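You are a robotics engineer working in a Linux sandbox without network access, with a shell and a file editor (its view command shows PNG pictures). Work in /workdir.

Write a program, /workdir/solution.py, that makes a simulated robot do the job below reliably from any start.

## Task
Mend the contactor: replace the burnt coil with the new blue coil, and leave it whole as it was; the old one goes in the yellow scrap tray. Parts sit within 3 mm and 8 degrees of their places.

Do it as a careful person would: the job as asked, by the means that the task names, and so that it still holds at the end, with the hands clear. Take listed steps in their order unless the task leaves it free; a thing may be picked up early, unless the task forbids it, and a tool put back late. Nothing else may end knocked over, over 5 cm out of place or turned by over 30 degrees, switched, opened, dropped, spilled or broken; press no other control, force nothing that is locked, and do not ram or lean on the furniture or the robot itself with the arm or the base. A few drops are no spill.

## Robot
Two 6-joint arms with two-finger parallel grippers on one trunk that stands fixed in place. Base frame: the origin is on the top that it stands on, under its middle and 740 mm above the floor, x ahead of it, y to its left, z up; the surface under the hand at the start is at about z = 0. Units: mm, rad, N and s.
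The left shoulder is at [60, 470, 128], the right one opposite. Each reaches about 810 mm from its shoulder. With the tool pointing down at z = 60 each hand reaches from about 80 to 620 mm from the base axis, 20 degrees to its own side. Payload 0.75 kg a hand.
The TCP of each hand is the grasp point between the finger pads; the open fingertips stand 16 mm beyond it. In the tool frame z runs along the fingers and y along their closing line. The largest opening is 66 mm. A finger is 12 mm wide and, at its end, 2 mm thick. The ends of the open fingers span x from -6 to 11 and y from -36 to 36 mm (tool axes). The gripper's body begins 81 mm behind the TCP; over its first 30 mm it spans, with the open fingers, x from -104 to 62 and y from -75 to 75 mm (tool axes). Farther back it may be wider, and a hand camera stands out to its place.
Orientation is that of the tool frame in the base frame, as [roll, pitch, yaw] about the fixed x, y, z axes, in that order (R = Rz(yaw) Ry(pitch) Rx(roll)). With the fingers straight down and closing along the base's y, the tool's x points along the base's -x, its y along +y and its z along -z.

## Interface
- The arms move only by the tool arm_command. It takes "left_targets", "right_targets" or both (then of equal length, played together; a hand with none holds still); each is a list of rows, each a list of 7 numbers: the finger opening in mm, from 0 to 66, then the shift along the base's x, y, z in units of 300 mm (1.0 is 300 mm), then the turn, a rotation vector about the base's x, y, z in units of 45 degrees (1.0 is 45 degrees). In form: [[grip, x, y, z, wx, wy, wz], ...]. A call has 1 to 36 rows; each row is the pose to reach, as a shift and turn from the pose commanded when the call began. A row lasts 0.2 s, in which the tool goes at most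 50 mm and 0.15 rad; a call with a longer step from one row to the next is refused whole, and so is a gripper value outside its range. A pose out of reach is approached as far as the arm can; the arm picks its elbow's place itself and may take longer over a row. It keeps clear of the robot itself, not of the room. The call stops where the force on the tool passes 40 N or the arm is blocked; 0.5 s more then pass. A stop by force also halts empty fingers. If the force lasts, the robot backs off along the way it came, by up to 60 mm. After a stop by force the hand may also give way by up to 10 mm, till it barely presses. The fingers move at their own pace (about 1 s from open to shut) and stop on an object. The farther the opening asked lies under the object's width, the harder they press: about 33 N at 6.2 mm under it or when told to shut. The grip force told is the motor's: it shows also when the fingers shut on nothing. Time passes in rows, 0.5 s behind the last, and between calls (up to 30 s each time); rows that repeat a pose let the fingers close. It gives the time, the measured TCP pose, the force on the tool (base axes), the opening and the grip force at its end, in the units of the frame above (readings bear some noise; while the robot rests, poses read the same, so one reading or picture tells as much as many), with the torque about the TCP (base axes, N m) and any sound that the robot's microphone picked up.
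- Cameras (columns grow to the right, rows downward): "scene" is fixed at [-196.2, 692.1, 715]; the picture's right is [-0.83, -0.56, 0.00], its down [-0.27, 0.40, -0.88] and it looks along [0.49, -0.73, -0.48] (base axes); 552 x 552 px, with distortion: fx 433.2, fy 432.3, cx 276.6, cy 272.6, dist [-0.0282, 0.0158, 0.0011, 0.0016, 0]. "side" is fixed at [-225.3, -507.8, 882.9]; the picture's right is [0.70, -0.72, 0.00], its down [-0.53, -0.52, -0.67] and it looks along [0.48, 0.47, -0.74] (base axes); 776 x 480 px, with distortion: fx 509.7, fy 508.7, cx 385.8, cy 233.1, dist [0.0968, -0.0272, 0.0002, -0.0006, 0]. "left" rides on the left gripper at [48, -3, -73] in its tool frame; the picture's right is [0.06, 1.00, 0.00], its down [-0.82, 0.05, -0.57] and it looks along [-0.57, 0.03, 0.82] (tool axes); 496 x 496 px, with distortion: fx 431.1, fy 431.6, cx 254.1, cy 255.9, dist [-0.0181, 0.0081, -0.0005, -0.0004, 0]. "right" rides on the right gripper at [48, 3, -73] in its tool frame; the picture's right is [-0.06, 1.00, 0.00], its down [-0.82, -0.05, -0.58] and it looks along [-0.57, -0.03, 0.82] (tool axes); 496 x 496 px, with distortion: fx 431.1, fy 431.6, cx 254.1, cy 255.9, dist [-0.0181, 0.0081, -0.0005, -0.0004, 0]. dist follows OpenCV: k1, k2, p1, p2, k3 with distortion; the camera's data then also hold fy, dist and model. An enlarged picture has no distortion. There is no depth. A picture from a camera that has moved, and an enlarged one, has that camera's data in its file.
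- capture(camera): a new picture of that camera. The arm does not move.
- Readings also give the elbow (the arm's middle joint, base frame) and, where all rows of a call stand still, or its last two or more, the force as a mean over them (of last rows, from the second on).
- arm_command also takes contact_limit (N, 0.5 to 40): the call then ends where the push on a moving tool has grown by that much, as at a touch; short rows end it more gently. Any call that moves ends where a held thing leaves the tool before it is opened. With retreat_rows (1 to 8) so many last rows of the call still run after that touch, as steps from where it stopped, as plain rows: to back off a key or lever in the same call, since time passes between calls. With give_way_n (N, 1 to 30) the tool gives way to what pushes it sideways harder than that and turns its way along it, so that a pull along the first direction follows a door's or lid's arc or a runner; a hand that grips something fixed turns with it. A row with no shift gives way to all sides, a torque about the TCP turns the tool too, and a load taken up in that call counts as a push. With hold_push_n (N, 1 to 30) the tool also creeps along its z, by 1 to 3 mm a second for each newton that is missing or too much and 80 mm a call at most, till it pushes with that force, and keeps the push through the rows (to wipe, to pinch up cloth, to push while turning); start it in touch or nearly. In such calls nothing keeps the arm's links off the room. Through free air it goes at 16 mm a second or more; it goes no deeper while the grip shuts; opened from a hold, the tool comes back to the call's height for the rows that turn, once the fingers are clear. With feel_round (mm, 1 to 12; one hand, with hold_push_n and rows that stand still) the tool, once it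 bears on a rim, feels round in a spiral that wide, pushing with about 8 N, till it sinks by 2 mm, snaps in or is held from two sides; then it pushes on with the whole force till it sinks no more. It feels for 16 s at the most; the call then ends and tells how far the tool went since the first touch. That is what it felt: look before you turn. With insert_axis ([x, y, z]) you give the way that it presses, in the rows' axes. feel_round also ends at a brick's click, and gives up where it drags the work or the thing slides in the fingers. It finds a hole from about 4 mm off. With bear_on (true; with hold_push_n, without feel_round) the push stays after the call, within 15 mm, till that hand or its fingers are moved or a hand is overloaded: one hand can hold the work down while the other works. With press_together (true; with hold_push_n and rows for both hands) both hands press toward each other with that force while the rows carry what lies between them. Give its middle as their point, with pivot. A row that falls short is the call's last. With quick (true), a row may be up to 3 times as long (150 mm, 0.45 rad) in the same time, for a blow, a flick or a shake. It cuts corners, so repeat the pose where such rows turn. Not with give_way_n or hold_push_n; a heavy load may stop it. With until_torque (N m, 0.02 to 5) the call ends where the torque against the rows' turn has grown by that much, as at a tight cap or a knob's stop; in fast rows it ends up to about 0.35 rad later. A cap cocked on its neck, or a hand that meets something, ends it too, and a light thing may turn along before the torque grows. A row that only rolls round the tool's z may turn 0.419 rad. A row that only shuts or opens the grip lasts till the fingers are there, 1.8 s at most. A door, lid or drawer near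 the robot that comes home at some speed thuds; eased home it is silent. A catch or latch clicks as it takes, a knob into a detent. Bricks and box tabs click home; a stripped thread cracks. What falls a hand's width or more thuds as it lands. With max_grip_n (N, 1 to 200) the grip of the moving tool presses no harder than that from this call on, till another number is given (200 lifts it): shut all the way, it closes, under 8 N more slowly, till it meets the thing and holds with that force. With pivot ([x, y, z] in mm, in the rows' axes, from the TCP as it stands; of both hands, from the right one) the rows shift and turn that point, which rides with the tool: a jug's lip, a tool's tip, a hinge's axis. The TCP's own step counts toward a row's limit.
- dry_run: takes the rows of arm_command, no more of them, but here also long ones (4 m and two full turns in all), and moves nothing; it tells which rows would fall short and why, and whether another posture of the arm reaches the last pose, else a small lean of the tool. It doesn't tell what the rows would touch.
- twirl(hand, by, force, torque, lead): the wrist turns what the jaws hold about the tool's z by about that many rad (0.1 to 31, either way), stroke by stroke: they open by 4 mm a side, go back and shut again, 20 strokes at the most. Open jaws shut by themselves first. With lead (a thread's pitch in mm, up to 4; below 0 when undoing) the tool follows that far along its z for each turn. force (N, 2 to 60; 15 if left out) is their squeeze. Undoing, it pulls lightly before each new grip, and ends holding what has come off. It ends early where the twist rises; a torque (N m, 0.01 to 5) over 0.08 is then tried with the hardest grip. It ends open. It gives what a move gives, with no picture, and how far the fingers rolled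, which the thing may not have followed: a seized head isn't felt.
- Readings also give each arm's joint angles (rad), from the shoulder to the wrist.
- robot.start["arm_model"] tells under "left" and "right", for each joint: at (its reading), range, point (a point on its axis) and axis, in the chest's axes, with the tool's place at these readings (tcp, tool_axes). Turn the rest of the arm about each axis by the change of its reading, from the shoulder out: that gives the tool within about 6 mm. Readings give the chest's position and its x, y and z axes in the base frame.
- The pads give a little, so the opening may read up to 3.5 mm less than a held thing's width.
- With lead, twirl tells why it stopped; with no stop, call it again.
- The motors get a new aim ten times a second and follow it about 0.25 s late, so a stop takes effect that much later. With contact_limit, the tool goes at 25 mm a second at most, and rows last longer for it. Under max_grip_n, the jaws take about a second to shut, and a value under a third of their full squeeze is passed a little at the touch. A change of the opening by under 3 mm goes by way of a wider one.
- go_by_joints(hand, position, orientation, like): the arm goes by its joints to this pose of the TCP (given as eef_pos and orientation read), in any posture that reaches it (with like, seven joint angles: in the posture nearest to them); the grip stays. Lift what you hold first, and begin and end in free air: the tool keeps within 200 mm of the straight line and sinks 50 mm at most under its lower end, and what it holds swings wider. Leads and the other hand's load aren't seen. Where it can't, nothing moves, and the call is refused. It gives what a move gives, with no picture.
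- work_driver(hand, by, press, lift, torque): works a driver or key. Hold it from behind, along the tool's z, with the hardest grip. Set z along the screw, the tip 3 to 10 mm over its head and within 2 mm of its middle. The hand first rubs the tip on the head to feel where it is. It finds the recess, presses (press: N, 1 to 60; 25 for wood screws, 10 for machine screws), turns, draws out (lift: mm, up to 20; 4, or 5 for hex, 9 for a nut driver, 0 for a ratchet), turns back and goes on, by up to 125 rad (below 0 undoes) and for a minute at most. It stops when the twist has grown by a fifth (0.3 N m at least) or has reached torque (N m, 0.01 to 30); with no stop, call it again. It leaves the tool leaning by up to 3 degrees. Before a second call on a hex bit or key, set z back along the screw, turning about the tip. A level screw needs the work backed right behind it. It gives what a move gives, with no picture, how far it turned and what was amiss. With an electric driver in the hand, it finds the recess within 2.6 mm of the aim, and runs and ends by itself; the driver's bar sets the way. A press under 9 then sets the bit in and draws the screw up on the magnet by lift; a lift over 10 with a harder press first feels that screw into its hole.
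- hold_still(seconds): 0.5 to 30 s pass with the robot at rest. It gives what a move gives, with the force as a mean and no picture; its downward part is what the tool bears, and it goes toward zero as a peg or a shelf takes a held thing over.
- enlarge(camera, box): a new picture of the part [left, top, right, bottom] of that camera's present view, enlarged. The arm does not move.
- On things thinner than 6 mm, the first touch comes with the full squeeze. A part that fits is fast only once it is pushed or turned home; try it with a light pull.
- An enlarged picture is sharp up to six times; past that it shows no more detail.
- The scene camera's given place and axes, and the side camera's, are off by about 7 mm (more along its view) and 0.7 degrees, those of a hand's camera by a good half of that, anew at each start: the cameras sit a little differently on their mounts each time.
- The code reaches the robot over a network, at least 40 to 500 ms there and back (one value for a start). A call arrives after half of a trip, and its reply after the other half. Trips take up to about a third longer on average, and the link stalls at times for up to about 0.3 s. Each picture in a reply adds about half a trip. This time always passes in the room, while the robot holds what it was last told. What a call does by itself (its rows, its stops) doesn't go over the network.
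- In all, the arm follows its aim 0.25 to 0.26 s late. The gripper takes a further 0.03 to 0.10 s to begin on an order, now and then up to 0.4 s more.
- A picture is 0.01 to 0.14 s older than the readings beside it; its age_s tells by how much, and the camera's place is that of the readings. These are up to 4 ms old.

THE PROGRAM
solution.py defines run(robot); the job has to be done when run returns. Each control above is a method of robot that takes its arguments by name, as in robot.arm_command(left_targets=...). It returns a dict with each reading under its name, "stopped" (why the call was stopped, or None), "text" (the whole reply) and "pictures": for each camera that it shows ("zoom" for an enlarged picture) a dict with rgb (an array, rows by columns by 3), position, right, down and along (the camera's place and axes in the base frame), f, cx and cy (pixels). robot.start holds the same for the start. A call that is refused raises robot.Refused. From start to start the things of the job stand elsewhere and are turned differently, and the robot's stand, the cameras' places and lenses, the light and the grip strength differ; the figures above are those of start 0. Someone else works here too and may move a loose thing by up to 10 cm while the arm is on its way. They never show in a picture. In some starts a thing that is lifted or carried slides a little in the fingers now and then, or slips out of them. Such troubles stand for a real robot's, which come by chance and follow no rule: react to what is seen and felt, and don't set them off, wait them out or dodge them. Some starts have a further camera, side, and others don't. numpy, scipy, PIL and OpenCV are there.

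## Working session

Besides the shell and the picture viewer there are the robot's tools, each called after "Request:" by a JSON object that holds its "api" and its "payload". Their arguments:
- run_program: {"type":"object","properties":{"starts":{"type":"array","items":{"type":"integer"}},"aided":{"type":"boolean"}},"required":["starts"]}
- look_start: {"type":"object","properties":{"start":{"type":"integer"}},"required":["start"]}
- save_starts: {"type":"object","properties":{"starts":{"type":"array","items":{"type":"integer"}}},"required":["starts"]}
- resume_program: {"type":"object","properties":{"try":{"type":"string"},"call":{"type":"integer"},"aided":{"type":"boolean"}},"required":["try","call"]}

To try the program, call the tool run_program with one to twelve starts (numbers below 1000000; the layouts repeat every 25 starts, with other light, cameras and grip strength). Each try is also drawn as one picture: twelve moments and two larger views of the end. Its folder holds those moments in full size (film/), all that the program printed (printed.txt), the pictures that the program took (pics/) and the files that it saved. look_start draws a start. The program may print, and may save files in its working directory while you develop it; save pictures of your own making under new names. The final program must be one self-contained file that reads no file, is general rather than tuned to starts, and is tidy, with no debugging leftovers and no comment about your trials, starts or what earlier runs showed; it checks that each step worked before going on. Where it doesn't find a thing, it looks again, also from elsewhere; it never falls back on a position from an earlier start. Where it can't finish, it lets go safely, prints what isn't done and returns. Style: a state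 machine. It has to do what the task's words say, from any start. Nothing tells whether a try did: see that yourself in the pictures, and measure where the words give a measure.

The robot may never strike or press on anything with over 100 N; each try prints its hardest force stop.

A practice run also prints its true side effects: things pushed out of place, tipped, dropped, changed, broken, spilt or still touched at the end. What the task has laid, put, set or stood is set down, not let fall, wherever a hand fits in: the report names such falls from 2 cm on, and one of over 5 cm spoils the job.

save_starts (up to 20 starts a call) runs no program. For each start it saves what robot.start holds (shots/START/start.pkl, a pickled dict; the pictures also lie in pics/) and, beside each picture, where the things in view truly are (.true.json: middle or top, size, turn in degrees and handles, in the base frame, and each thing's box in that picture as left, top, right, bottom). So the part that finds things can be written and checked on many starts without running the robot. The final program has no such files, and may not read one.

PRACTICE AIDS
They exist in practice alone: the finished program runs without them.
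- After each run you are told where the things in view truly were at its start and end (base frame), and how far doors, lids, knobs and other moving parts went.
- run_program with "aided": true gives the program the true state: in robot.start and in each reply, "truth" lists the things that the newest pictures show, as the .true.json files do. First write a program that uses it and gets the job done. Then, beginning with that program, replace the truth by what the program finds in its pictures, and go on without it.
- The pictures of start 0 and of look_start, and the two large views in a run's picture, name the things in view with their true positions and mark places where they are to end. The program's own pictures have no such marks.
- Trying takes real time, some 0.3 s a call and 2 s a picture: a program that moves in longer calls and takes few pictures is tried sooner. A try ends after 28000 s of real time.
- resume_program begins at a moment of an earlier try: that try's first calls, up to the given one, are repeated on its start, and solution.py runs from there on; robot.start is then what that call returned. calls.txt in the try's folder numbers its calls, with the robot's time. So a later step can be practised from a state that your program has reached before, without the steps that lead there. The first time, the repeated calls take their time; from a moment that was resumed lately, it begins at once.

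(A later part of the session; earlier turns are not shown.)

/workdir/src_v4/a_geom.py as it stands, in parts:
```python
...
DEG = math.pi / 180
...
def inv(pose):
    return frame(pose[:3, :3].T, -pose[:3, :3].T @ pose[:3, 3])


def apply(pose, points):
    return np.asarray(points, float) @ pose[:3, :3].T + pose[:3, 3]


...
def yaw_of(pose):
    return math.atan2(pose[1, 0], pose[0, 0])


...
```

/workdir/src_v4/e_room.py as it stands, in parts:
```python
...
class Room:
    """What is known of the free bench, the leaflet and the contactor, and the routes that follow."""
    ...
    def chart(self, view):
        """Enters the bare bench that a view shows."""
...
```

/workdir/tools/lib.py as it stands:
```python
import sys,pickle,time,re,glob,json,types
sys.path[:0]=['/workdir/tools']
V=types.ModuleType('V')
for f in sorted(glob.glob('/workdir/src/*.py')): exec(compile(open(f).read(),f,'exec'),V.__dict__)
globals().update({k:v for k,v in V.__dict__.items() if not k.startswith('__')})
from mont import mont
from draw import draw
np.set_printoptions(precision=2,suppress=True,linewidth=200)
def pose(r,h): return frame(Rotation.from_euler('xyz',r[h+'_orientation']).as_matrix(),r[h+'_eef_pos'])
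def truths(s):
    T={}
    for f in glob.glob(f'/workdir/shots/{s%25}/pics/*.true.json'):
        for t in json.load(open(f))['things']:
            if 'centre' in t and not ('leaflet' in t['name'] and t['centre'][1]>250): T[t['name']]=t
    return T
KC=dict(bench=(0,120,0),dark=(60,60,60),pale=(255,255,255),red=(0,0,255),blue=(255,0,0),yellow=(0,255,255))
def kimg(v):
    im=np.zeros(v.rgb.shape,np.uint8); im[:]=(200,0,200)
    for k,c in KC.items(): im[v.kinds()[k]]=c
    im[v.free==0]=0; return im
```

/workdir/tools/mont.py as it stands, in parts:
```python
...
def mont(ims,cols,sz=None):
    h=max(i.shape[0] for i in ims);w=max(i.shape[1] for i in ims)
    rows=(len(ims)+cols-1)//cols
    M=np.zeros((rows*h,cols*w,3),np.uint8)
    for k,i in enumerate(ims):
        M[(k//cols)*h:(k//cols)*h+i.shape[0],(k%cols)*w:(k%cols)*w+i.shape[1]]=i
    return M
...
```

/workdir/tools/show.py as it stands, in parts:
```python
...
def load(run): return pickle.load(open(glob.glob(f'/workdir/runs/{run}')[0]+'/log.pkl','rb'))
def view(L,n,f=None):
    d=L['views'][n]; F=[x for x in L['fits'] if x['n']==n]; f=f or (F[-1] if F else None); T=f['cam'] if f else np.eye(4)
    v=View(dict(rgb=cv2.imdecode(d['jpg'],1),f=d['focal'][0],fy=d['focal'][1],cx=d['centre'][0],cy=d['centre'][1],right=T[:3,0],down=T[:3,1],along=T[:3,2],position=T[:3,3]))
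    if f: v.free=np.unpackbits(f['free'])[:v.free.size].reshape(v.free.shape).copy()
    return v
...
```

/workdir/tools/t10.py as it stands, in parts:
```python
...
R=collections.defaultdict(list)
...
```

Request:
{"api": "run_program", "payload": {"starts": [82,83,84,85,86,87,88,89,90,91,92,93], "aided": true}}

```text
start 82: the program ran to its end; ended at 392 s after 266 calls; force stops 0; side effects: none; picture: runs/031_start82/film.png
truly, at the start (base frame, mm): new blue coil middle [223.0, 127.0, 13.0], turned -9.0 degrees; white coil retainer middle [250.0, -20.0, 51.0], turned -90.0 degrees; grey arc cover middle [250.0, -20.0, 90.0], turned -90.0 degrees; burnt coil middle [250.0, -20.0, 33.0], turned -90.0 degrees; scrap tray top [126.0, -187.0, 4.0], turned -89.0 degrees; clear fuse cover middle [320.0, 260.0, 18.0], turned -90.0 degrees; green fuse middle [220.0, 275.0, 15.0], turned -90.0 degrees; clear fuse cover middle [320.0, 320.0, 18.0], turned -90.0 degrees; insulating tape middle [495.0, -350.0, 10.0], turned 90.0 degrees; leaflet middle [561.0, -37.0, 133.0], turned -101.0 degrees; red fuse middle [220.0, 321.0, 15.0], turned -90.0 degrees; yellow scrap tray middle [126.0, -187.0, 15.0], turned -89.0 degrees; clear fuse cover middle [320.0, 380.0, 18.0], turned -90.0 degrees; green fuse middle [220.0, 367.0, 15.0], turned -90.0 degrees; marker pen middle [595.0, -420.0, 9.0], turned 115.0 degrees
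truly, at the end (base frame, mm): new blue coil middle [250.0, -20.0, 33.0], turned -90.0 degrees; white coil retainer middle [250.0, -20.0, 51.0], turned -90.0 degrees; grey arc cover middle [250.0, -20.0, 90.0], turned -90.0 degrees; burnt coil middle [127.0, -185.0, 17.0], turned -89.0 degrees; scrap tray top [126.0, -187.0, 4.0], turned -89.0 degrees; clear fuse cover middle [320.0, 380.0, 18.0], turned -90.0 degrees; clear fuse cover middle [320.0, 320.0, 18.0], turned -90.0 degrees; green fuse middle [220.0, 367.0, 15.0], turned -90.0 degrees; red fuse middle [220.0, 321.0, 15.0], turned -90.0 degrees; clear fuse cover middle [320.0, 260.0, 18.0], turned -90.0 degrees; green fuse middle [220.0, 275.0, 15.0], turned -90.0 degrees; insulating tape middle [495.0, -350.0, 10.0], turned 90.0 degrees; leaflet middle [554.0, 560.0, 133.0], turned -90.0 degrees; marker pen middle [595.0, -420.0, 9.0], turned 115.0 degrees; yellow scrap tray middle [126.0, -187.0, 15.0], turned -89.0 degrees
The contactor is mended and the burnt coil lies in the scrap tray.

start 83: the program ran to its end; ended at 420 s after 261 calls; force stops 0; side effects: none; picture: runs/031_start83/film.png
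truly, at the start (base frame, mm): new blue coil middle [113.0, -33.0, 13.0], turned 64.0 degrees; white coil retainer middle [250.0, -70.0, 51.0], turned -90.0 degrees; red armature middle [250.0, -70.0, 72.0], turned -90.0 degrees; grey arc cover middle [250.0, -70.0, 90.0], turned -90.0 degrees; burnt coil middle [250.0, -70.0, 33.0], turned -90.0 degrees; scrap tray top [329.0, -310.0, 4.0], turned -56.0 degrees; yellow scrap tray middle [329.0, -310.0, 15.0], turned -56.0 degrees; clear fuse cover middle [320.0, 330.0, 18.0], turned -90.0 degrees; leaflet middle [554.0, 510.0, 133.0], turned -90.0 degrees; green fuse middle [220.0, 317.0, 15.0], turned -90.0 degrees; clear fuse cover middle [320.0, 270.0, 18.0], turned -90.0 degrees; red fuse middle [220.0, 271.0, 15.0], turned -90.0 degrees; insulating tape middle [495.0, -400.0, 10.0], turned 90.0 degrees; clear fuse cover middle [320.0, 210.0, 18.0], turned -90.0 degrees; green fuse middle [220.0, 225.0, 15.0], turned -90.0 degrees
truly, at the end (base frame, mm): new blue coil middle [250.0, -70.0, 33.0], turned -90.0 degrees; white coil retainer middle [250.0, -69.0, 51.0], turned -90.0 degrees; red armature middle [250.0, -70.0, 72.0], turned -90.0 degrees; grey arc cover middle [250.0, -70.0, 90.0], turned -90.0 degrees; burnt coil middle [330.0, -311.0, 17.0], turned -116.0 degrees; scrap tray top [329.0, -310.0, 4.0], turned -56.0 degrees; clear fuse cover middle [320.0, 330.0, 18.0], turned -90.0 degrees; green fuse middle [220.0, 317.0, 15.0], turned -90.0 degrees; yellow scrap tray middle [329.0, -310.0, 15.0], turned -56.0 degrees; clear fuse cover middle [320.0, 270.0, 18.0], turned -90.0 degrees; red fuse middle [220.0, 271.0, 15.0], turned -90.0 degrees; clear fuse cover middle [320.0, 210.0, 18.0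], turned -90.0 degrees; green fuse middle [220.0, 225.0, 15.0], turned -90.0 degrees; insulating tape middle [495.0, -400.0, 10.0], turned 90.0 degrees; leaflet middle [554.0, 510.0, 133.0], turned -90.0 degrees; marker pen middle [595.0, -470.0, 9.0], turned 115.0 degrees
The contactor is mended and the burnt coil lies in the scrap tray.

start 84: the program ran to its end; ended at 359 s after 279 calls; force stops 0; side effects: none; picture: runs/031_start84/film.png
truly, at the start (base frame, mm): new blue coil middle [62.0, 114.0, 13.0], turned -61.0 degrees; white coil retainer middle [250.0, -70.0, 51.0], turned -90.0 degrees; red armature middle [250.0, -70.0, 72.0], turned -90.0 degrees; grey arc cover middle [250.0, -70.0, 90.0], turned -90.0 degrees; burnt coil middle [250.0, -70.0, 33.0], turned -90.0 degrees; scrap tray top [189.0, -265.0, 4.0], turned -95.0 degrees; yellow scrap tray middle [189.0, -265.0, 15.0], turned -95.0 degrees; clear fuse cover middle [320.0, 210.0, 18.0], turned -90.0 degrees; leaflet middle [543.0, -34.0, 133.0], turned -107.0 degrees; green fuse middle [220.0, 225.0, 15.0], turned -90.0 degrees; insulating tape middle [495.0, -400.0, 10.0], turned 90.0 degrees; clear fuse cover middle [320.0, 270.0, 18.0], turned -90.0 degrees; red fuse middle [220.0, 271.0, 15.0], turned -90.0 degrees; green fuse middle [220.0, 317.0, 15.0], turned -90.0 degrees; clear fuse cover middle [320.0, 330.0, 18.0], turned -90.0 degrees; marker pen middle [595.0, -470.0, 9.0], turned 115.0 degrees
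truly, at the end (base frame, mm): new blue coil middle [250.0, -70.0, 33.0], turned -90.0 degrees; white coil retainer middle [250.0, -70.0, 51.0], turned -90.0 degrees; red armature middle [250.0, -69.0, 72.0], turned -90.0 degrees; grey arc cover middle [250.0, -70.0, 90.0], turned -90.0 degrees; burnt coil middle [189.0, -266.0, 17.0], turned -96.0 degrees; scrap tray top [189.0, -265.0, 4.0], turned -95.0 degrees; clear fuse cover middle [320.0, 330.0, 18.0], turned -90.0 degrees; clear fuse cover middle [320.0, 270.0, 18.0], turned -90.0 degrees; green fuse middle [220.0, 317.0, 15.0], turned -90.0 degrees; red fuse middle [220.0, 271.0, 15.0], turned -90.0 degrees; insulating tape middle [495.0, -400.0, 10.0], turned 90.0 degrees; clear fuse cover middle [320.0, 210.0, 18.0], turned -90.0 degrees; yellow scrap tray middle [189.0, -265.0, 15.0], turned -95.0 degrees; leaflet middle [554.0, 510.0, 133.0], turned -90.0 degrees; green fuse middle [220.0, 225.0, 15.0], turned -90.0 degrees; marker pen middle [595.0, -470.0, 9.0], turned 115.0 degrees
The contactor is mended and the burnt coil lies in the scrap tray.

start 85: the program ran to its end; ended at 350 s after 268 calls; force stops 0; side effects: none; picture: runs/031_start85/film.png
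truly, at the start (base frame, mm): new blue coil middle [244.0, 84.0, 13.0], turned 85.0 degrees; white coil retainer middle [250.0, -70.0, 51.0], turned -90.0 degrees; grey arc cover middle [250.0, -70.0, 90.0], turned -90.0 degrees; burnt coil middle [250.0, -70.0, 33.0], turned -90.0 degrees; scrap tray top [192.0, -307.0, 4.0], turned -118.0 degrees; leaflet middle [554.0, 510.0, 133.0], turned -90.0 degrees; insulating tape middle [495.0, -400.0, 10.0], turned 90.0 degrees; clear fuse cover middle [320.0, 330.0, 18.0], turned -90.0 degrees; yellow scrap tray middle [192.0, -307.0, 15.0], turned -118.0 degrees; clear fuse cover middle [320.0, 270.0, 18.0], turned -90.0 degrees; green fuse middle [220.0, 317.0, 15.0], turned -90.0 degrees; marker pen middle [595.0, -470.0, 9.0], turned 115.0 degrees; red fuse middle [220.0, 271.0, 15.0], turned -90.0 degrees; clear fuse cover middle [320.0, 210.0, 18.0], turned -90.0 degrees; leaflet middle [497.0, -72.0, 133.0], turned -91.0 degrees; green fuse middle [220.0, 225.0, 15.0], turned -90.0 degrees
truly, at the end (base frame, mm): new blue coil middle [251.0, -69.0, 33.0], turned 90.0 degrees; white coil retainer middle [249.0, -71.0, 51.0], turned -90.0 degrees; red armature middle [250.0, -69.0, 72.0], turned -90.0 degrees; grey arc cover middle [250.0, -70.0, 90.0], turned -90.0 degrees; burnt coil middle [192.0, -308.0, 17.0], turned -118.0 degrees; scrap tray top [192.0, -307.0, 4.0], turned -118.0 degrees; clear fuse cover middle [320.0, 330.0, 18.0], turned -90.0 degrees; green fuse middle [220.0, 317.0, 15.0], turned -90.0 degrees; clear fuse cover middle [320.0, 270.0, 18.0], turned -90.0 degrees; red fuse middle [220.0, 271.0, 15.0], turned -90.0 degrees; yellow scrap tray middle [192.0, -307.0, 15.0], turned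 -118.0 degrees; insulating tape middle [495.0, -400.0, 10.0], turned 90.0 degrees; clear fuse cover middle [320.0, 210.0, 18.0], turned -90.0 degrees; green fuse middle [220.0, 225.0, 15.0], turned -90.0 degrees; leaflet middle [554.0, 510.0, 133.0], turned -90.0 degrees; marker pen middle [595.0, -470.0, 9.0], turned 115.0 degrees
The contactor is mended and the burnt coil lies in the scrap tray.

start 86: the program ran to its end; ended at 410 s after 245 calls; force stops 0; side effects: none; picture: runs/031_start86/film.png
truly, at the start (base frame, mm): new blue coil middle [130.0, -122.0, 13.0], turned 72.0 degrees; white coil retainer middle [250.0, -70.0, 51.0], turned -90.0 degrees; red armature middle [250.0, -70.0, 72.0], turned -90.0 degrees; grey arc cover middle [250.0, -70.0, 90.0], turned -90.0 degrees; burnt coil middle [250.0, -70.0, 33.0], turned -90.0 degrees; scrap tray top [310.0, -315.0, 4.0], turned -89.0 degrees; leaflet middle [554.0, 510.0, 133.0], turned -90.0 degrees; yellow scrap tray middle [310.0, -315.0, 15.0], turned -89.0 degrees; clear fuse cover middle [320.0, 330.0, 18.0], turned -90.0 degrees; insulating tape middle [495.0, -400.0, 10.0], turned 90.0 degrees; clear fuse cover middle [320.0, 270.0, 18.0], turned -90.0 degrees; green fuse middle [220.0, 317.0, 15.0], turned -90.0 degrees; red fuse middle [220.0, 271.0, 15.0], turned -90.0 degrees; clear fuse cover middle [320.0, 210.0, 18.0], turned -90.0 degrees; green fuse middle [220.0, 225.0, 15.0], turned -90.0 degrees; marker pen middle [595.0, -470.0, 9.0], turned 115.0 degrees
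truly, at the end (base frame, mm): new blue coil middle [250.0, -70.0, 33.0], turned 90.0 degrees; white coil retainer middle [251.0, -69.0, 51.0], turned -90.0 degrees; red armature middle [251.0, -68.0, 72.0], turned -90.0 degrees; grey arc cover middle [250.0, -70.0, 90.0], turned -90.0 degrees; burnt coil middle [312.0, -316.0, 17.0], turned -120.0 degrees; scrap tray top [310.0, -315.0, 4.0], turned -89.0 degrees; clear fuse cover middle [320.0, 330.0, 18.0], turned -90.0 degrees; yellow scrap tray middle [310.0, -315.0, 15.0], turned -89.0 degrees; green fuse middle [220.0, 317.0, 15.0], turned -90.0 degrees; clear fuse cover middle [320.0, 270.0, 18.0], turned -90.0 degrees; red fuse middle [220.0, 271.0, 15.0], turned -90.0 degrees; clear fuse cover middle [320.0, 210.0, 18.0], turned -90.0 degrees; green fuse middle [220.0, 225.0, 15.0], turned -90.0 degrees; insulating tape middle [495.0, -400.0, 10.0], turned 90.0 degrees; leaflet middle [554.0, 510.0, 133.0], turned -90.0 degrees; marker pen middle [595.0, -470.0, 9.0], turned 115.0 degrees
The contactor is mended and the burnt coil lies in the scrap tray.

start 87: the program ran to its end; ended at 360 s after 248 calls; force stops 0; side effects: none; picture: runs/031_start87/film.png
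truly, at the start (base frame, mm): new blue coil middle [359.0, -85.0, 13.0], turned 78.0 degrees; white coil retainer middle [250.0, -20.0, 51.0], turned -90.0 degrees; red armature middle [250.0, -20.0, 72.0], turned -90.0 degrees; grey arc cover middle [250.0, -20.0, 90.0], turned -90.0 degrees; burnt coil middle [250.0, -20.0, 33.0], turned -90.0 degrees; scrap tray top [204.0, -217.0, 4.0], turned -90.0 degrees; leaflet middle [523.0, -55.0, 133.0], turned -84.0 degrees; clear fuse cover middle [320.0, 260.0, 18.0], turned -90.0 degrees; yellow scrap tray middle [204.0, -217.0, 15.0], turned -90.0 degrees; green fuse middle [220.0, 275.0, 15.0], turned -90.0 degrees; clear fuse cover middle [320.0, 320.0, 18.0], turned -90.0 degrees; clear fuse cover middle [320.0, 380.0, 18.0], turned -90.0 degrees; insulating tape middle [495.0, -350.0, 10.0], turned 90.0 degrees; green fuse middle [220.0, 367.0, 15.0], turned -90.0 degrees
truly, at the end (base frame, mm): new blue coil middle [250.0, -19.0, 33.0], turned 90.0 degrees; white coil retainer middle [250.0, -19.0, 51.0], turned -90.0 degrees; red armature middle [250.0, -19.0, 72.0], turned -90.0 degrees; grey arc cover middle [250.0, -20.0, 90.0], turned -90.0 degrees; burnt coil middle [204.0, -215.0, 17.0], turned -90.0 degrees; scrap tray top [204.0, -217.0, 4.0], turned -90.0 degrees; clear fuse cover middle [320.0, 380.0, 18.0], turned -90.0 degrees; clear fuse cover middle [320.0, 320.0, 18.0], turned -90.0 degrees; green fuse middle [220.0, 367.0, 15.0], turned -90.0 degrees; clear fuse cover middle [320.0, 260.0, 18.0], turned -90.0 degrees; green fuse middle [220.0, 275.0, 15.0], turned -90.0 degrees; insulating tape middle [495.0, -350.0, 10.0], turned 90.0 degrees; yellow scrap tray middle [204.0, -217.0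, 15.0], turned -90.0 degrees; leaflet middle [553.0, 560.0, 133.0], turned -90.0 degrees; marker pen middle [595.0, -420.0, 9.0], turned 115.0 degrees; leaflet middle [523.0, -55.0, 133.0], turned -84.0 degrees
The contactor is mended and the burnt coil lies in the scrap tray.

start 88: the program ran to its end; ended at 387 s after 297 calls; force stops 0; side effects: none; picture: runs/031_start88/film.png
truly, at the start (base frame, mm): new blue coil middle [101.0, -61.0, 13.0], turned 16.0 degrees; white coil retainer middle [250.0, -70.0, 51.0], turned -90.0 degrees; red armature middle [250.0, -70.0, 72.0], turned -90.0 degrees; grey arc cover middle [250.0, -70.0, 90.0], turned -90.0 degrees; burnt coil middle [250.0, -70.0, 33.0], turned -90.0 degrees; scrap tray top [267.0, -281.0, 4.0], turned -124.0 degrees; clear fuse cover middle [320.0, 330.0, 18.0], turned -90.0 degrees; leaflet middle [554.0, 510.0, 133.0], turned -90.0 degrees; insulating tape middle [495.0, -400.0, 10.0], turned 90.0 degrees; green fuse middle [220.0, 317.0, 15.0], turned -90.0 degrees; clear fuse cover middle [320.0, 270.0, 18.0], turned -90.0 degrees; yellow scrap tray middle [267.0, -281.0, 15.0], turned -124.0 degrees; red fuse middle [220.0, 271.0, 15.0], turned -90.0 degrees; marker pen middle [595.0, -470.0, 9.0], turned 115.0 degrees; clear fuse cover middle [320.0, 210.0, 18.0], turned -90.0 degrees; green fuse middle [220.0, 225.0, 15.0], turned -90.0 degrees
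truly, at the end (base frame, mm): new blue coil middle [250.0, -70.0, 33.0], turned 90.0 degrees; white coil retainer middle [250.0, -69.0, 51.0], turned -90.0 degrees; red armature middle [250.0, -70.0, 72.0], turned -90.0 degrees; grey arc cover middle [250.0, -70.0, 90.0], turned -90.0 degrees; burnt coil middle [268.0, -282.0, 17.0], turned -123.0 degrees; scrap tray top [267.0, -281.0, 4.0], turned -124.0 degrees; clear fuse cover middle [320.0, 330.0, 18.0], turned -90.0 degrees; green fuse middle [220.0, 317.0, 15.0], turned -90.0 degrees; clear fuse cover middle [320.0, 270.0, 18.0], turned -90.0 degrees; yellow scrap tray middle [267.0, -281.0, 15.0], turned -124.0 degrees; red fuse middle [220.0, 271.0, 15.0], turned -90.0 degrees; insulating tape middle [495.0, -400.0, 10.0], turned 90.0 degrees; clear fuse cover middle [320.0, 210.0, 18.0], turned -90.0 degrees; green fuse middle [220.0, 225.0, 15.0], turned -90.0 degrees; leaflet middle [554.0, 510.0, 133.0], turned -90.0 degrees; marker pen middle [595.0, -470.0, 9.0], turned 115.0 degrees
GRASP: the retainer is no longer under the hand
The contactor is mended and the burnt coil lies in the scrap tray.

start 89: the program ran to its end; ended at 411 s after 266 calls; force stops 0; side effects: none; picture: runs/031_start89/film.png
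truly, at the start (base frame, mm): new blue coil middle [283.0, 56.0, 13.0], turned -98.0 degrees; white coil retainer middle [250.0, -70.0, 51.0], turned -90.0 degrees; red armature middle [250.0, -70.0, 72.0], turned -90.0 degrees; grey arc cover middle [250.0, -70.0, 90.0], turned -90.0 degrees; burnt coil middle [250.0, -70.0, 33.0], turned -90.0 degrees; scrap tray top [186.0, -313.0, 4.0], turned -56.0 degrees; leaflet middle [502.0, -63.0, 133.0], turned -75.0 degrees; yellow scrap tray middle [186.0, -313.0, 15.0], turned -56.0 degrees; clear fuse cover middle [320.0, 210.0, 18.0], turned -90.0 degrees; green fuse middle [220.0, 225.0, 15.0], turned -90.0 degrees; insulating tape middle [495.0, -400.0, 10.0], turned 90.0 degrees; clear fuse cover middle [320.0, 270.0, 18.0], turned -90.0 degrees; red fuse middle [220.0, 271.0, 15.0], turned -90.0 degrees; green fuse middle [220.0, 317.0, 15.0], turned -90.0 degrees; clear fuse cover middle [320.0, 330.0, 18.0], turned -90.0 degrees; marker pen middle [595.0, -470.0, 9.0], turned 115.0 degrees
truly, at the end (base frame, mm): new blue coil middle [250.0, -69.0, 33.0], turned -90.0 degrees; white coil retainer middle [251.0, -69.0, 51.0], turned -90.0 degrees; red armature middle [251.0, -68.0, 72.0], turned -90.0 degrees; grey arc cover middle [250.0, -70.0, 90.0], turned -90.0 degrees; burnt coil middle [186.0, -314.0, 17.0], turned -115.0 degrees; scrap tray top [186.0, -313.0, 4.0], turned -56.0 degrees; clear fuse cover middle [320.0, 330.0, 18.0], turned -90.0 degrees; green fuse middle [220.0, 317.0, 15.0], turned -90.0 degrees; clear fuse cover middle [320.0, 270.0, 18.0], turned -90.0 degrees; red fuse middle [220.0, 271.0, 15.0], turned -90.0 degrees; yellow scrap tray middle [186.0, -313.0, 15.0],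 turned -56.0 degrees; clear fuse cover middle [320.0, 210.0, 18.0], turned -90.0 degrees; green fuse middle [220.0, 225.0, 15.0], turned -90.0 degrees; insulating tape middle [495.0, -400.0, 10.0], turned 90.0 degrees; leaflet middle [554.0, 510.0, 133.0], turned -90.0 degrees; marker pen middle [595.0, -470.0, 9.0], turned 115.0 degrees
The contactor is mended and the burnt coil lies in the scrap tray.

start 90: the program ran to its end; ended at 1015 s after 370 calls; force stops 0; side effects: none; picture: runs/031_start90/film.png
truly, at the start (base frame, mm): new blue coil middle [152.0, 4.0, 13.0], turned -86.0 degrees; white coil retainer middle [250.0, -70.0, 51.0], turned -90.0 degrees; red armature middle [250.0, -70.0, 72.0], turned -90.0 degrees; grey arc cover middle [250.0, -70.0, 90.0], turned -90.0 degrees; burnt coil middle [250.0, -70.0, 33.0], turned -90.0 degrees; scrap tray top [267.0, -311.0, 4.0], turned -102.0 degrees; clear fuse cover middle [320.0, 210.0, 18.0], turned -90.0 degrees; green fuse middle [220.0, 225.0, 15.0], turned -90.0 degrees; leaflet middle [546.0, -47.0, 133.0], turned -91.0 degrees; clear fuse cover middle [320.0, 270.0, 18.0], turned -90.0 degrees; yellow scrap tray middle [267.0, -311.0, 15.0], turned -102.0 degrees; red fuse middle [220.0, 271.0, 15.0], turned -90.0 degrees; green fuse middle [220.0, 317.0, 15.0], turned -90.0 degrees; clear fuse cover middle [320.0, 330.0, 18.0], turned -90.0 degrees; insulating tape middle [495.0, -400.0, 10.0], turned 90.0 degrees
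truly, at the end (base frame, mm): new blue coil middle [250.0, -70.0, 33.0], turned -90.0 degrees; white coil retainer middle [250.0, -70.0, 51.0], turned -90.0 degrees; red armature middle [250.0, -69.0, 72.0], turned -90.0 degrees; grey arc cover middle [250.0, -70.0, 90.0], turned -90.0 degrees; burnt coil middle [267.0, -315.0, 17.0], turned -132.0 degrees; scrap tray top [267.0, -311.0, 4.0], turned -102.0 degrees; clear fuse cover middle [320.0, 330.0, 18.0], turned -90.0 degrees; yellow scrap tray middle [267.0, -311.0, 15.0], turned -102.0 degrees; green fuse middle [220.0, 317.0, 15.0], turned -90.0 degrees; clear fuse cover middle [320.0, 270.0, 18.0], turned -90.0 degrees; red fuse middle [220.0, 271.0, 15.0], turned -90.0 degrees; clear fuse cover middle [320.0, 210.0, 18.0], turned -90.0 degrees; insulating tape middle [495.0, -400.0, 10.0], turned 90.0 degrees; green fuse middle [220.0, 225.0, 15.0], turned -90.0 degrees; leaflet middle [554.0, 510.0, 133.0], turned -90.0 degrees; marker pen middle [595.0, -470.0, 9.0], turned 115.0 degrees
PARK: the arc cover slipped out of the fingers
GRASP: the fingers did not get the arc cover
GRASP: the fingers did not get the arc cover
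The contactor is mended and the burnt coil lies in the scrap tray.

start 91: the program ran to its end; ended at 277 s after 219 calls; force stops 0; side effects: none; picture: runs/031_start91/film.png
truly, at the start (base frame, mm): new blue coil middle [148.0, -111.0, 13.0], turned 143.0 degrees; white coil retainer middle [250.0, -120.0, 51.0], turned -90.0 degrees; red armature middle [250.0, -120.0, 72.0], turned -90.0 degrees; grey arc cover middle [250.0, -120.0, 90.0], turned -90.0 degrees; burnt coil middle [250.0, -120.0, 33.0], turned -90.0 degrees; scrap tray top [145.0, -253.0, 4.0], turned -123.0 degrees; leaflet middle [554.0, 460.0, 133.0], turned -90.0 degrees; insulating tape middle [495.0, -450.0, 10.0], turned 90.0 degrees; clear fuse cover middle [320.0, 280.0, 18.0], turned -90.0 degrees; clear fuse cover middle [320.0, 220.0, 18.0], turned -90.0 degrees; yellow scrap tray middle [145.0, -253.0, 15.0], turned -123.0 degrees; green fuse middle [220.0, 267.0, 15.0], turned -90.0 degrees; marker pen middle [595.0, -520.0, 9.0], turned 115.0 degrees; leaflet middle [543.0, -131.0, 133.0], turned -102.0 degrees; red fuse middle [220.0, 221.0, 15.0], turned -90.0 degrees; clear fuse cover middle [320.0, 160.0, 18.0], turned -90.0 degrees
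truly, at the end (base frame, mm): new blue coil middle [250.0, -119.0, 33.0], turned 90.0 degrees; white coil retainer middle [251.0, -120.0, 51.0], turned -90.0 degrees; red armature middle [250.0, -119.0, 72.0], turned -90.0 degrees; grey arc cover middle [250.0, -120.0, 90.0], turned -90.0 degrees; burnt coil middle [145.0, -251.0, 17.0], turned -92.0 degrees; scrap tray top [145.0, -253.0, 4.0], turned -123.0 degrees; clear fuse cover middle [320.0, 280.0, 18.0], turned -90.0 degrees; green fuse middle [220.0, 267.0, 15.0], turned -90.0 degrees; clear fuse cover middle [320.0, 220.0, 18.0], turned -90.0 degrees; leaflet middle [554.0, 460.0, 133.0], turned -90.0 degrees; red fuse middle [220.0, 221.0, 15.0], turned -90.0 degrees; insulating tape middle [495.0, -450.0, 10.0], turned 90.0 degrees; yellow scrap tray middle [145.0, -253.0, 15.0], turned -123.0 degrees; clear fuse cover middle [320.0, 160.0, 18.0], turned -90.0 degrees; green fuse middle [220.0, 175.0, 15.0], turned -90.0 degrees; leaflet middle [543.0, -131.0, 133.0], turned -102.0 degrees
The contactor is mended and the burnt coil lies in the scrap tray.

start 92: the program ran to its end; ended at 383 s after 280 calls; force stops 0; side effects: none; picture: runs/031_start92/film.png
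truly, at the start (base frame, mm): new blue coil middle [120.0, 114.0, 13.0], turned 95.0 degrees; white coil retainer middle [250.0, -20.0, 51.0], turned -90.0 degrees; red armature middle [250.0, -20.0, 72.0], turned -90.0 degrees; grey arc cover middle [250.0, -20.0, 90.0], turned -90.0 degrees; burnt coil middle [250.0, -20.0, 33.0], turned -90.0 degrees; scrap tray top [186.0, -230.0, 4.0], turned -56.0 degrees; yellow scrap tray middle [186.0, -230.0, 15.0], turned -56.0 degrees; leaflet middle [522.0, -37.0, 133.0], turned -87.0 degrees; clear fuse cover middle [320.0, 260.0, 18.0], turned -90.0 degrees; green fuse middle [220.0, 275.0, 15.0], turned -90.0 degrees; clear fuse cover middle [320.0, 320.0, 18.0], turned -90.0 degrees; insulating tape middle [495.0, -350.0, 10.0], turned 90.0 degrees; red fuse middle [220.0, 321.0, 15.0], turned -90.0 degrees; green fuse middle [220.0, 367.0, 15.0], turned -90.0 degrees; clear fuse cover middle [320.0, 380.0, 18.0], turned -90.0 degrees
truly, at the end (base frame, mm): new blue coil middle [251.0, -20.0, 33.0], turned 90.0 degrees; white coil retainer middle [250.0, -20.0, 51.0], turned -90.0 degrees; red armature middle [251.0, -19.0, 72.0], turned -90.0 degrees; grey arc cover middle [250.0, -20.0, 90.0], turned -90.0 degrees; burnt coil middle [187.0, -233.0, 17.0], turned -86.0 degrees; scrap tray top [186.0, -230.0, 4.0], turned -56.0 degrees; clear fuse cover middle [320.0, 380.0, 18.0], turned -90.0 degrees; clear fuse cover middle [320.0, 320.0, 18.0], turned -90.0 degrees; green fuse middle [220.0, 367.0, 15.0], turned -90.0 degrees; red fuse middle [220.0, 321.0, 15.0], turned -90.0 degrees; clear fuse cover middle [320.0, 260.0, 18.0], turned -90.0 degrees; green fuse middle [220.0, 275.0, 15.0], turned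 -90.0 degrees; insulating tape middle [495.0, -350.0, 10.0], turned 90.0 degrees; yellow scrap tray middle [186.0, -230.0, 15.0], turned -56.0 degrees; leaflet middle [554.0, 560.0, 133.0], turned -90.0 degrees; marker pen middle [595.0, -420.0, 9.0], turned 115.0 degrees
The contactor is mended and the burnt coil lies in the scrap tray.

start 93: the program ran to its end; ended at 461 s after 293 calls; force stops 0; side effects: none; picture: runs/031_start93/film.png
truly, at the start (base frame, mm): new blue coil middle [238.0, 76.0, 13.0], turned -6.0 degrees; white coil retainer middle [250.0, -70.0, 51.0], turned -90.0 degrees; red armature middle [250.0, -70.0, 72.0], turned -90.0 degrees; grey arc cover middle [250.0, -70.0, 90.0], turned -90.0 degrees; burnt coil middle [250.0, -70.0, 33.0], turned -90.0 degrees; scrap tray top [246.0, -267.0, 4.0], turned -69.0 degrees; leaflet middle [519.0, -54.0, 133.0], turned -76.0 degrees; clear fuse cover middle [320.0, 210.0, 18.0], turned -90.0 degrees; green fuse middle [220.0, 225.0, 15.0], turned -90.0 degrees; yellow scrap tray middle [246.0, -267.0, 15.0], turned -69.0 degrees; clear fuse cover middle [320.0, 270.0, 18.0], turned -90.0 degrees; red fuse middle [220.0, 271.0, 15.0], turned -90.0 degrees; clear fuse cover middle [320.0, 330.0, 18.0], turned -90.0 degrees; insulating tape middle [495.0, -400.0, 10.0], turned 90.0 degrees
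truly, at the end (base frame, mm): new blue coil middle [250.0, -70.0, 33.0], turned -91.0 degrees; white coil retainer middle [250.0, -70.0, 51.0], turned -90.0 degrees; red armature middle [250.0, -70.0, 72.0], turned -90.0 degrees; grey arc cover middle [250.0, -70.0, 90.0], turned -90.0 degrees; burnt coil middle [248.0, -268.0, 17.0], turned -100.0 degrees; scrap tray top [246.0, -267.0, 4.0], turned -69.0 degrees; clear fuse cover middle [320.0, 330.0, 18.0], turned -90.0 degrees; clear fuse cover middle [320.0, 270.0, 18.0], turned -90.0 degrees; red fuse middle [220.0, 271.0, 15.0], turned -90.0 degrees; yellow scrap tray middle [246.0, -267.0, 15.0], turned -69.0 degrees; clear fuse cover middle [320.0, 210.0, 18.0], turned -90.0 degrees; insulating tape middle [495.0, -400.0, 10.0], turned 90.0 degrees; leaflet middle [554.0, 510.0, 133.0], turned -90.0 degrees; green fuse middle [220.0, 225.0, 15.0], turned -90.0 degrees; marker pen middle [595.0, -470.0, 9.0], turned 115.0 degrees; leaflet middle [519.0, -54.0, 133.0], turned -76.0 degrees
The contactor is mended and the burnt coil lies in the scrap tray.
```

```bash
cd /workdir && grep -B14 -A14 '!!' runs/031_start88/trace.txt | cut -c1-150; echo; grep -E "==|GRIP|SPOT|!!|DROP|TRUE grey| g0 " runs/031_start90/trace.txt | awk '/slipped/{c++} c>=1' | cut -c1-160 | head -56
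```

```text
 224.4    v54 new 0.72/134 (243.3 -72.9 20.1 y-89.7 t0.1) d 0.4 0.3 m0
 224.4 == AIM retainer
 224.4 == FIND retainer
 224.4   GRIP right across [ 0. -1.  0.] along [ 0.  0. -1.] at [-3.   0.  18.7] gape [66.   4.7] spare 22
 226.6  r #172 cmd n5 g66 (132.9 -95.9 106.9 y-89.4 t1.0) o65.8 F [2.  5.2 0.5]   
 226.6    v55 housing 0.92/131 (243.0 -72.6 -0.1 y-90.0 t0.0) d 0.3 0.1 m0
 226.6    v55 retainer 0.99/140 (130.6 -69.9 -0.2 y-89.6 t0.0) d 0.3 0.0 m0
 226.6 == GRASP retainer
 228.7  r #174 cmd n6 g66 (128.9 -75.1 36.9 y-89.3 t0.8) o65.8 F [-0.6 -4.3  0.6]   
 229.5  r #175 cmd n1 g66 (130.6 -62.0 38.0 y-89.5 t0.5) o65.8 F [-0.6 -3.8 -0.1]   
 230.4  r #176 cmd n1 g66 (131.0 -65.7 35.1 y-89.7 t0.1) o65.8 F [ 1.2  5.6 -0.9]   
 230.4       TRUE white coil retainer [143.0, 24.0, 5.0] -92.0 0
 230.4    v56 housing 0.67/10 (243.2 -72.6 -0.0 y-90.0 t0.0) d 0.1 0.0 m0
 230.4    v56 retainer 0.10/140 (130.6 -69.7 0.0 y-89.6 t0.0) d 0.2 0.0 m0
 230.4 !! Setback('the retainer is no longer under the hand')
 230.4 == RECOVER retainer
 232.2  r #178 cmd n2 g66 (131.0 -65.8 35.3 y-89.7 t0.2) o65.8 F [ 1.4  5.1 -1.5]   
 233.8  r #179 cmd n5 g66 (131.4 -66.5 64.8 y-89.6 t0.5) o65.8 F [-0.3 -0.7 -3.5]   
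 234.8  l #180 cmd n2 g66 (311.5 399.9 224.5 y-179.8 t0.7) o65.9 F [-1.9  0.5 -0.6]   
 236.3  r #181 cmd n4 g66 (132.1 -64.7 105.6 y-90.0 t0.5) o65.8 F [ 0.3 -0.2 -2.3]   
 237.9  r #182 cmd n5 g66 (132.6 -124.5 182.2 y-90.0 t0.5) o65.8 F [0.5 4.9 0.7]   
 238.7  r #183 cmd n1 g66 (131.0 -131.6 178.3 y-90.0 t0.2) o65.8 F [1.2 4.8 1.5]   
 238.7    v57 housing 0.91/305 (243.4 -72.6 -0.1 y-90.0 t0.0) d 0.1 0.1 m0
 238.7   SPOT v57 armature no 1s
 238.7   SPOT v57 arc cover no 1s
 238.7   SPOT v57 scrap tray no 0s
 238.7 == AIM retainer
 238.7 == FIND retainer
 238.7   GRIP left across [0. 1. 0.] along [ 0.  0. -1.] at [ 3.   0.  18.7] gape [66.   4.7] spare 25

  55.1 !! Setback('the arc cover slipped out of the fingers')
  55.1 == RECOVER arc cover
  61.8       TRUE grey arc cover [415.0, -72.0, 12.0] -84.0 180
  61.8   SPOT v13 arc cover (411.4 -68.2 12.8 y-83.2 t179.6) 21s
  61.8 == AIM arc cover
  61.8 == FIND arc cover
  61.8   GRIP right across [-0.  -1.  -0.2] along [ 0.  -0.2  1. ] at [-9.   1.9 -1.8] gape [66.   4.1] spare -0
 100.6   SPOT v14 arc cover (409.9 -64.7 12.7 y-83.2 t1.3) 18s
 100.6   GRIP right across [ 0. -1.  0.] along [-0.  0. -1.] at [-2.9  0.  30. ] gape [66.   6.3] spare -4
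 137.6   SPOT v15 arc cover (412.5 -67.8 13.1 y-82.8 t179.8) 24s
 137.6   GRIP right across [0. 1. 0.] along [0. 0. 1.] at [-41.1   0.   -5.9] gape [66.   6.3] spare 0
 169.7   SPOT v16 arc cover (412.5 -68.1 13.4 y-83.2 t180.0) 20s
 169.7 == GRASP arc cover
 209.6  r #57 cmd n2 g0 (408.1 -27.5 34.5 y-83.3 t0.5) o0.0 F [ 0.9  2.7 -2.3]   
 209.6 !! Setback('the fingers did not get the arc cover')
 209.6 == RECOVER arc cover
 218.3       TRUE grey arc cover [416.0, -71.0, 12.0] -83.0 180
 218.3   SPOT v20 new coil no 0s
 218.3   SPOT v20 scrap tray no 0s
 221.4   SPOT v21 arc cover (412.5 -67.6 13.5 y-82.5 t179.4) 20s
 221.4 == AIM arc cover
 221.4 == FIND arc cover
 221.4   GRIP right across [-0.  -1.  -0.2] along [ 0.  -0.2  1. ] at [-9.1  1.8 -1.8] gape [66.   4.1] spare -0
 259.3   SPOT v22 arc cover (449.4 -136.7 32.3 y-87.1 t54.0) 17s
 259.3   GRIP right across [ 0.  0. -1.] along [-0.3  1.   0. ] at [ 40.2 -16.1  16.1] gape [66.   9.8] spare -0
 299.3   SPOT v23 arc cover no 20s
 322.6   SPOT v24 arc cover (412.3 -66.2 13.4 y-82.6 t178.9) 17s
 322.6   GRIP right across [-0.  -1.  -0.2] along [ 0.  -0.2  1. ] at [-9.1  1.8 -1.7] gape [66.   4.1] spare 0
 360.4   SPOT v25 arc cover (412.7 -68.2 12.7 y-82.7 t179.6) 22s
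 360.4 == GRASP arc cover
 396.9  r #86 cmd n2 g0 (410.2 -57.3 32.7 y96.8 t12.1) o0.1 F [ 0.2  0.3 -0.1]   
 396.9 !! Setback('the fingers did not get the arc cover')
 396.9 == RECOVER arc cover
 407.8       TRUE grey arc cover [443.0, -70.0, 12.0] -89.0 180
 407.8   SPOT v28 new coil no 0s
 407.8   SPOT v28 scrap tray no 0s
 411.2   SPOT v29 arc cover (477.6 -152.7 38.4 y-93.6 t124.9) 16s
 411.2 == AIM arc cover
 411.2 == FIND arc cover
 411.2   GRIP right across [0. 0. 1.] along [-0.2 -1.   0. ] at [-1.5 10.3 16.1] gape [66.  12.3] spare 26
 411.2 == DRAG arc cover
 411.2   GRIP drag right (474.7 -151.3 98.2 y-3.6 t7.1) [ -7.8 -44.3   0. ] margin 0
 452.7 == RECOVER arc cover
 459.3   SPOT v30 arc cover (501.5 -176.0 31.3 y-87.3 t72.7) 19s
 459.3 == AIM arc cover
 459.3 == FIND arc cover
 459.3   GRIP right across [ 0.  0. -1.] along [-0.3 -1.   0. ] at [ 6.8  9.4 16.1] gape [66. 18.] spare 13
 493.2   SPOT v31 arc cover (535.9 -174.2 34.3 y-82.0 t61.5) 23s
 493.2   GRIP right across [0. 0. 1.] along [-0.3  1.   0. ] at [ 6.9 -9.3 16.1] gape [66.  15.6] spare 17
 523.8   SPOT v32 arc cover (516.7 -160.3 30.3 y-81.8 t80.9) 21s
 523.8   GRIP right across [ 0.  0. -1.] along [0. 1. 0.] at [-3.4 -9.9 16.1] gape [66.  21.3] spare 1
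 555.5   SPOT v33 arc cover (439.7 -66.1 14.4 y-88.7 t179.5) 18s
 555.5   GRIP right across [0. 1. 0.] along [-0.2  0.   1. ] at [0.3 0.  1. ] gape [66.   6.3] spare 5
 580.0   SPOT v34 arc cover (441.0 -66.0 14.1 y-88.9 t179.5) 19s
 580.0 == GRASP arc cover
 615.5  r #133 cmd n2 g0 (440.4 -68.1 23.5 y-88.6 t11.5) o53.3 F [4.6 4.8 0.1]   
```

```bash
cd /workdir/tools && cat > t20.py <<'E'
from show import *
for d in sorted(glob.glob('/workdir/runs/03[01]*')+glob.glob('/workdir/runs/02[678]*')):
    run=d.split('/')[-1]; L=load(run); R=L['room']; lf=R['leaflet']
    T=[t for v in L['views'] if v['truth'] for t in v['truth'] if 'leaflet' in t['name'] and 'centre' in t and t['centre'][1]<250]
    t=T[0] if T else None
    if lf is None: print(run,'NONE',t and (t['centre'],t['yaw'])); continue
    c=apply(inv(lf),t['centre']) if t else 0
    print(run,np.round(lf[:2,3]),round(yaw_of(lf)/DEG),np.round(R['ends']-c[1]),'behind',round(c[0]),'dyaw',round(yaw_of(lf)/DEG-t['yaw']-90))
E
python t20.py; python show.py 4 0.75 031_start90 4 5 6 7 22:cover 29:cover 30:cover 31:cover
```

```text
026_start49 [457. -75.] 15 [-223.  347.] behind 97 dyaw -1
026_start57 [461. -25.] -11 [-212.  408.] behind 100 dyaw 0
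026_start58 [457. -59.] 5 [-222.  333.] behind 94 dyaw -1
026_start59 [426. -66.] -18 [-222.  348.] behind 101 dyaw -1
026_start60 [390. -89.] 0 [-212.  398.] behind 107 dyaw 1
026_start61 [447. -52.] -12 [-199.  351.] behind 95 dyaw 1
026_start62 [426. -54.] 5 [-230.  250.] behind 97 dyaw -1
026_start63 [433. -91.] 3 [-220.  220.] behind 101 dyaw 0
026_start64 [ 417. -125.] 15 [-223.  217.] behind 98 dyaw 0
026_start65 [446. -82.] -1 [-212.  378.] behind 100 dyaw 0
026_start66 [ 448. -134.] -13 [-224.  391.] behind 92 dyaw -1
026_start67 [421. -35.] 2 [-209.  421.] behind 101 dyaw -1
027_start57 [461. -24.] -11 [-216.  409.] behind 100 dyaw 0
027_start68 [425. -94.] 14 [-211.  234.] behind 101 dyaw 0
027_start69 [335. -86.] 1 [-50. -50.] behind 188 dyaw 7
027_start70 [ 435. -115.] 6 [-218.  347.] behind 99 dyaw 0
027_start71 [367. -61.] -5 [-210.  305.] behind 106 dyaw 0
027_start72 [351. -82.] -3 [-223.  227.] behind 96 dyaw -1
027_start73 [338. -94.] 1 [-223.  227.] behind 101 dyaw -1
027_start74 [455. -68.] 16 [-223.  357.] behind 98 dyaw 0
028_start51 [430. -91.] 8 [-218.  367.] behind 93 dyaw 0
028_start75 [467. -76.] -11 [-218.  227.] behind 93 dyaw -1
028_start76 [429. -79.] 8 [-220.  225.] behind 93 dyaw 0
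028_start77 [369. -71.] -5 [-216.  224.] behind 108 dyaw -1
028_start78 [434. -91.] 12 [-213.  357.] behind 95 dyaw 1
028_start79 [465. -89.] 10 [-213.  222.] behind 89 dyaw 1
028_start80 [404. -86.] 0 [-225.  220.] behind 87 dyaw -1
028_start81 [450. -80.] -4 [-209.  396.] behind 102 dyaw 0
030_start60 [390. -89.] -1 [-214.  231.] behind 107 dyaw 0
030_start64 [ 417. -125.] 15 [-228.  217.] behind 98 dyaw 0
030_start75 [467. -82.] -11 [-220.  225.] behind 92 dyaw -1
030_start76 [430. -82.] 8 [-219.  236.] behind 92 dyaw 0
030_start77 [368. -72.] -4 [-210.  240.] behind 108 dyaw 0
030_start80 [405. -86.] 0 [-225.  220.] behind 86 dyaw -1
031_start82 [465. -28.] -12 [-216.  404.] behind 96 dyaw -1
031_start83 [455. -62.] 6 [-224.  331.] behind 97 dyaw 0
031_start84 [425. -68.] -18 [-218.  347.] behind 102 dyaw -1
031_start85 [392. -79.] -1 [-214.  231.] behind 105 dyaw 0
031_start86 [454. -30.] -12 [-200.  375.] behind 92 dyaw 1
031_start87 [425. -49.] 5 [-225.  250.] behind 97 dyaw -1
031_start88 [432. -80.] 3 [-219.  456.] behind 102 dyaw 0
031_start89 [ 411. -106.] 15 [-228.  222.] behind 99 dyaw 0
031_start90 [448. -89.] -2 [-45. -45.] behind 96 dyaw -1
031_start91 [ 451. -120.] -13 [-220.  405.] behind 92 dyaw -1
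031_start92 [422. -24.] 2 [-213.  432.] behind 99 dyaw -1
031_start93 [ 430. -110.] 14 [-213.  232.] behind 100 dyaw 0
```

View /workdir/view/a.png

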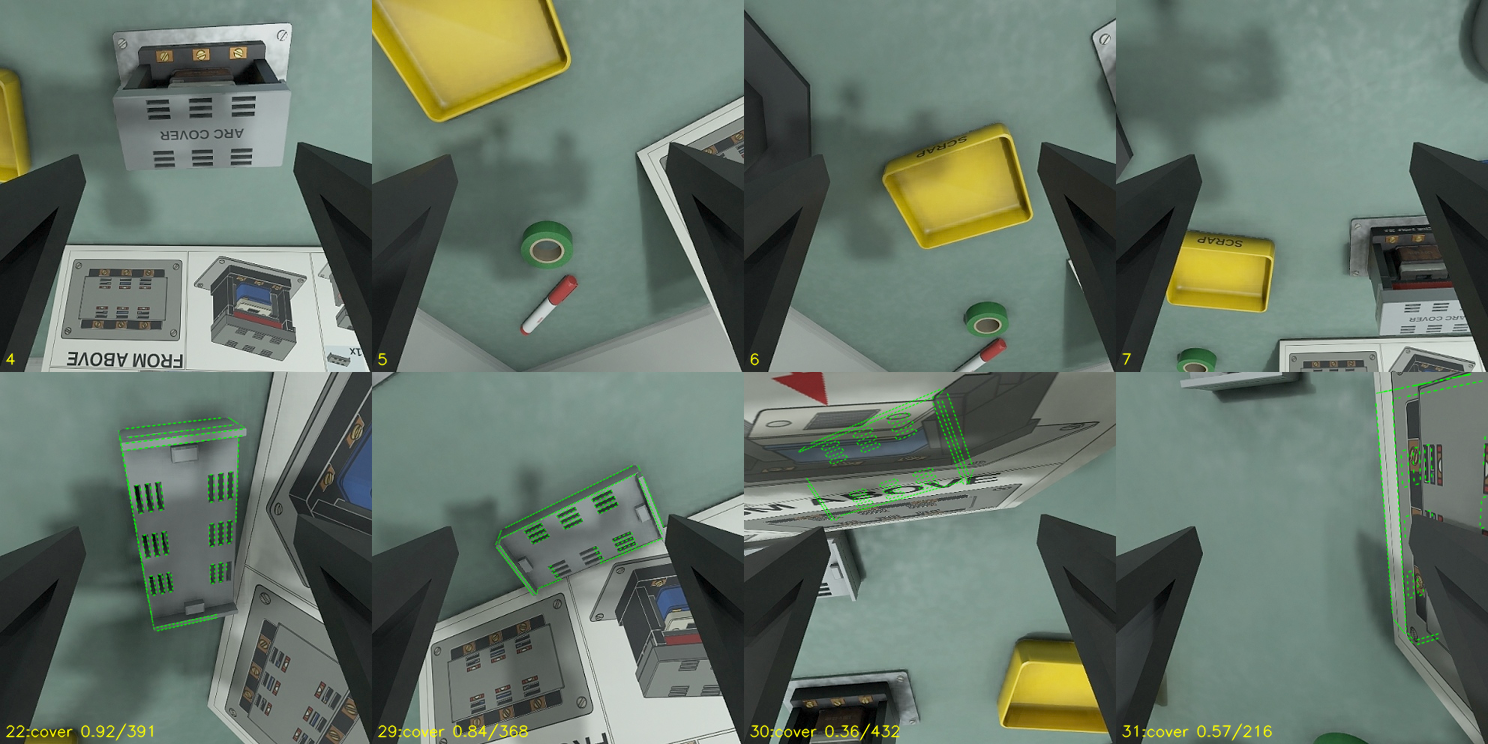

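```bash
cd /workdir/tools && cat > t21.py <<'E'
from show import *
ims=[]
def small(im): return cv2.resize(im,(372,372),interpolation=cv2.INTER_AREA)
L=load('031_start90'); R=Room(); R.leaflet=L['room']['leaflet']; R.housing=L['room']['housing']; last=None
for n in range(3,30):
    F=[x for x in L['fits'] if x['n']==n]
    if not F: print(n,'nofit'); continue
    v=view(L,n,F[0]); R.chart(v)
    if R.ends!=last:
        print(n,R.ends)
        if last and R.ends[1]-R.ends[0]<400 and len(ims)<4: ims+=[small(v.rgb[...,::-1]),small(kimg(v))]
    last=R.ends
L=load('027_start69')
for n in (4,5):
    F=[x for x in L['fits'] if x['n']==n]; v=view(L,n,F[0]); ims+=[small(v.rgb[...,::-1]),small(kimg(v))]
cv2.imwrite('/workdir/view/a.png',mont(ims,4))
E
python t21.py
```

```text
3 [np.float64(-415.0), np.float64(415.0)]
5 [np.float64(-165.0), np.float64(415.0)]
7 nofit
26 [np.float64(-10.0), np.float64(20.0)]
```

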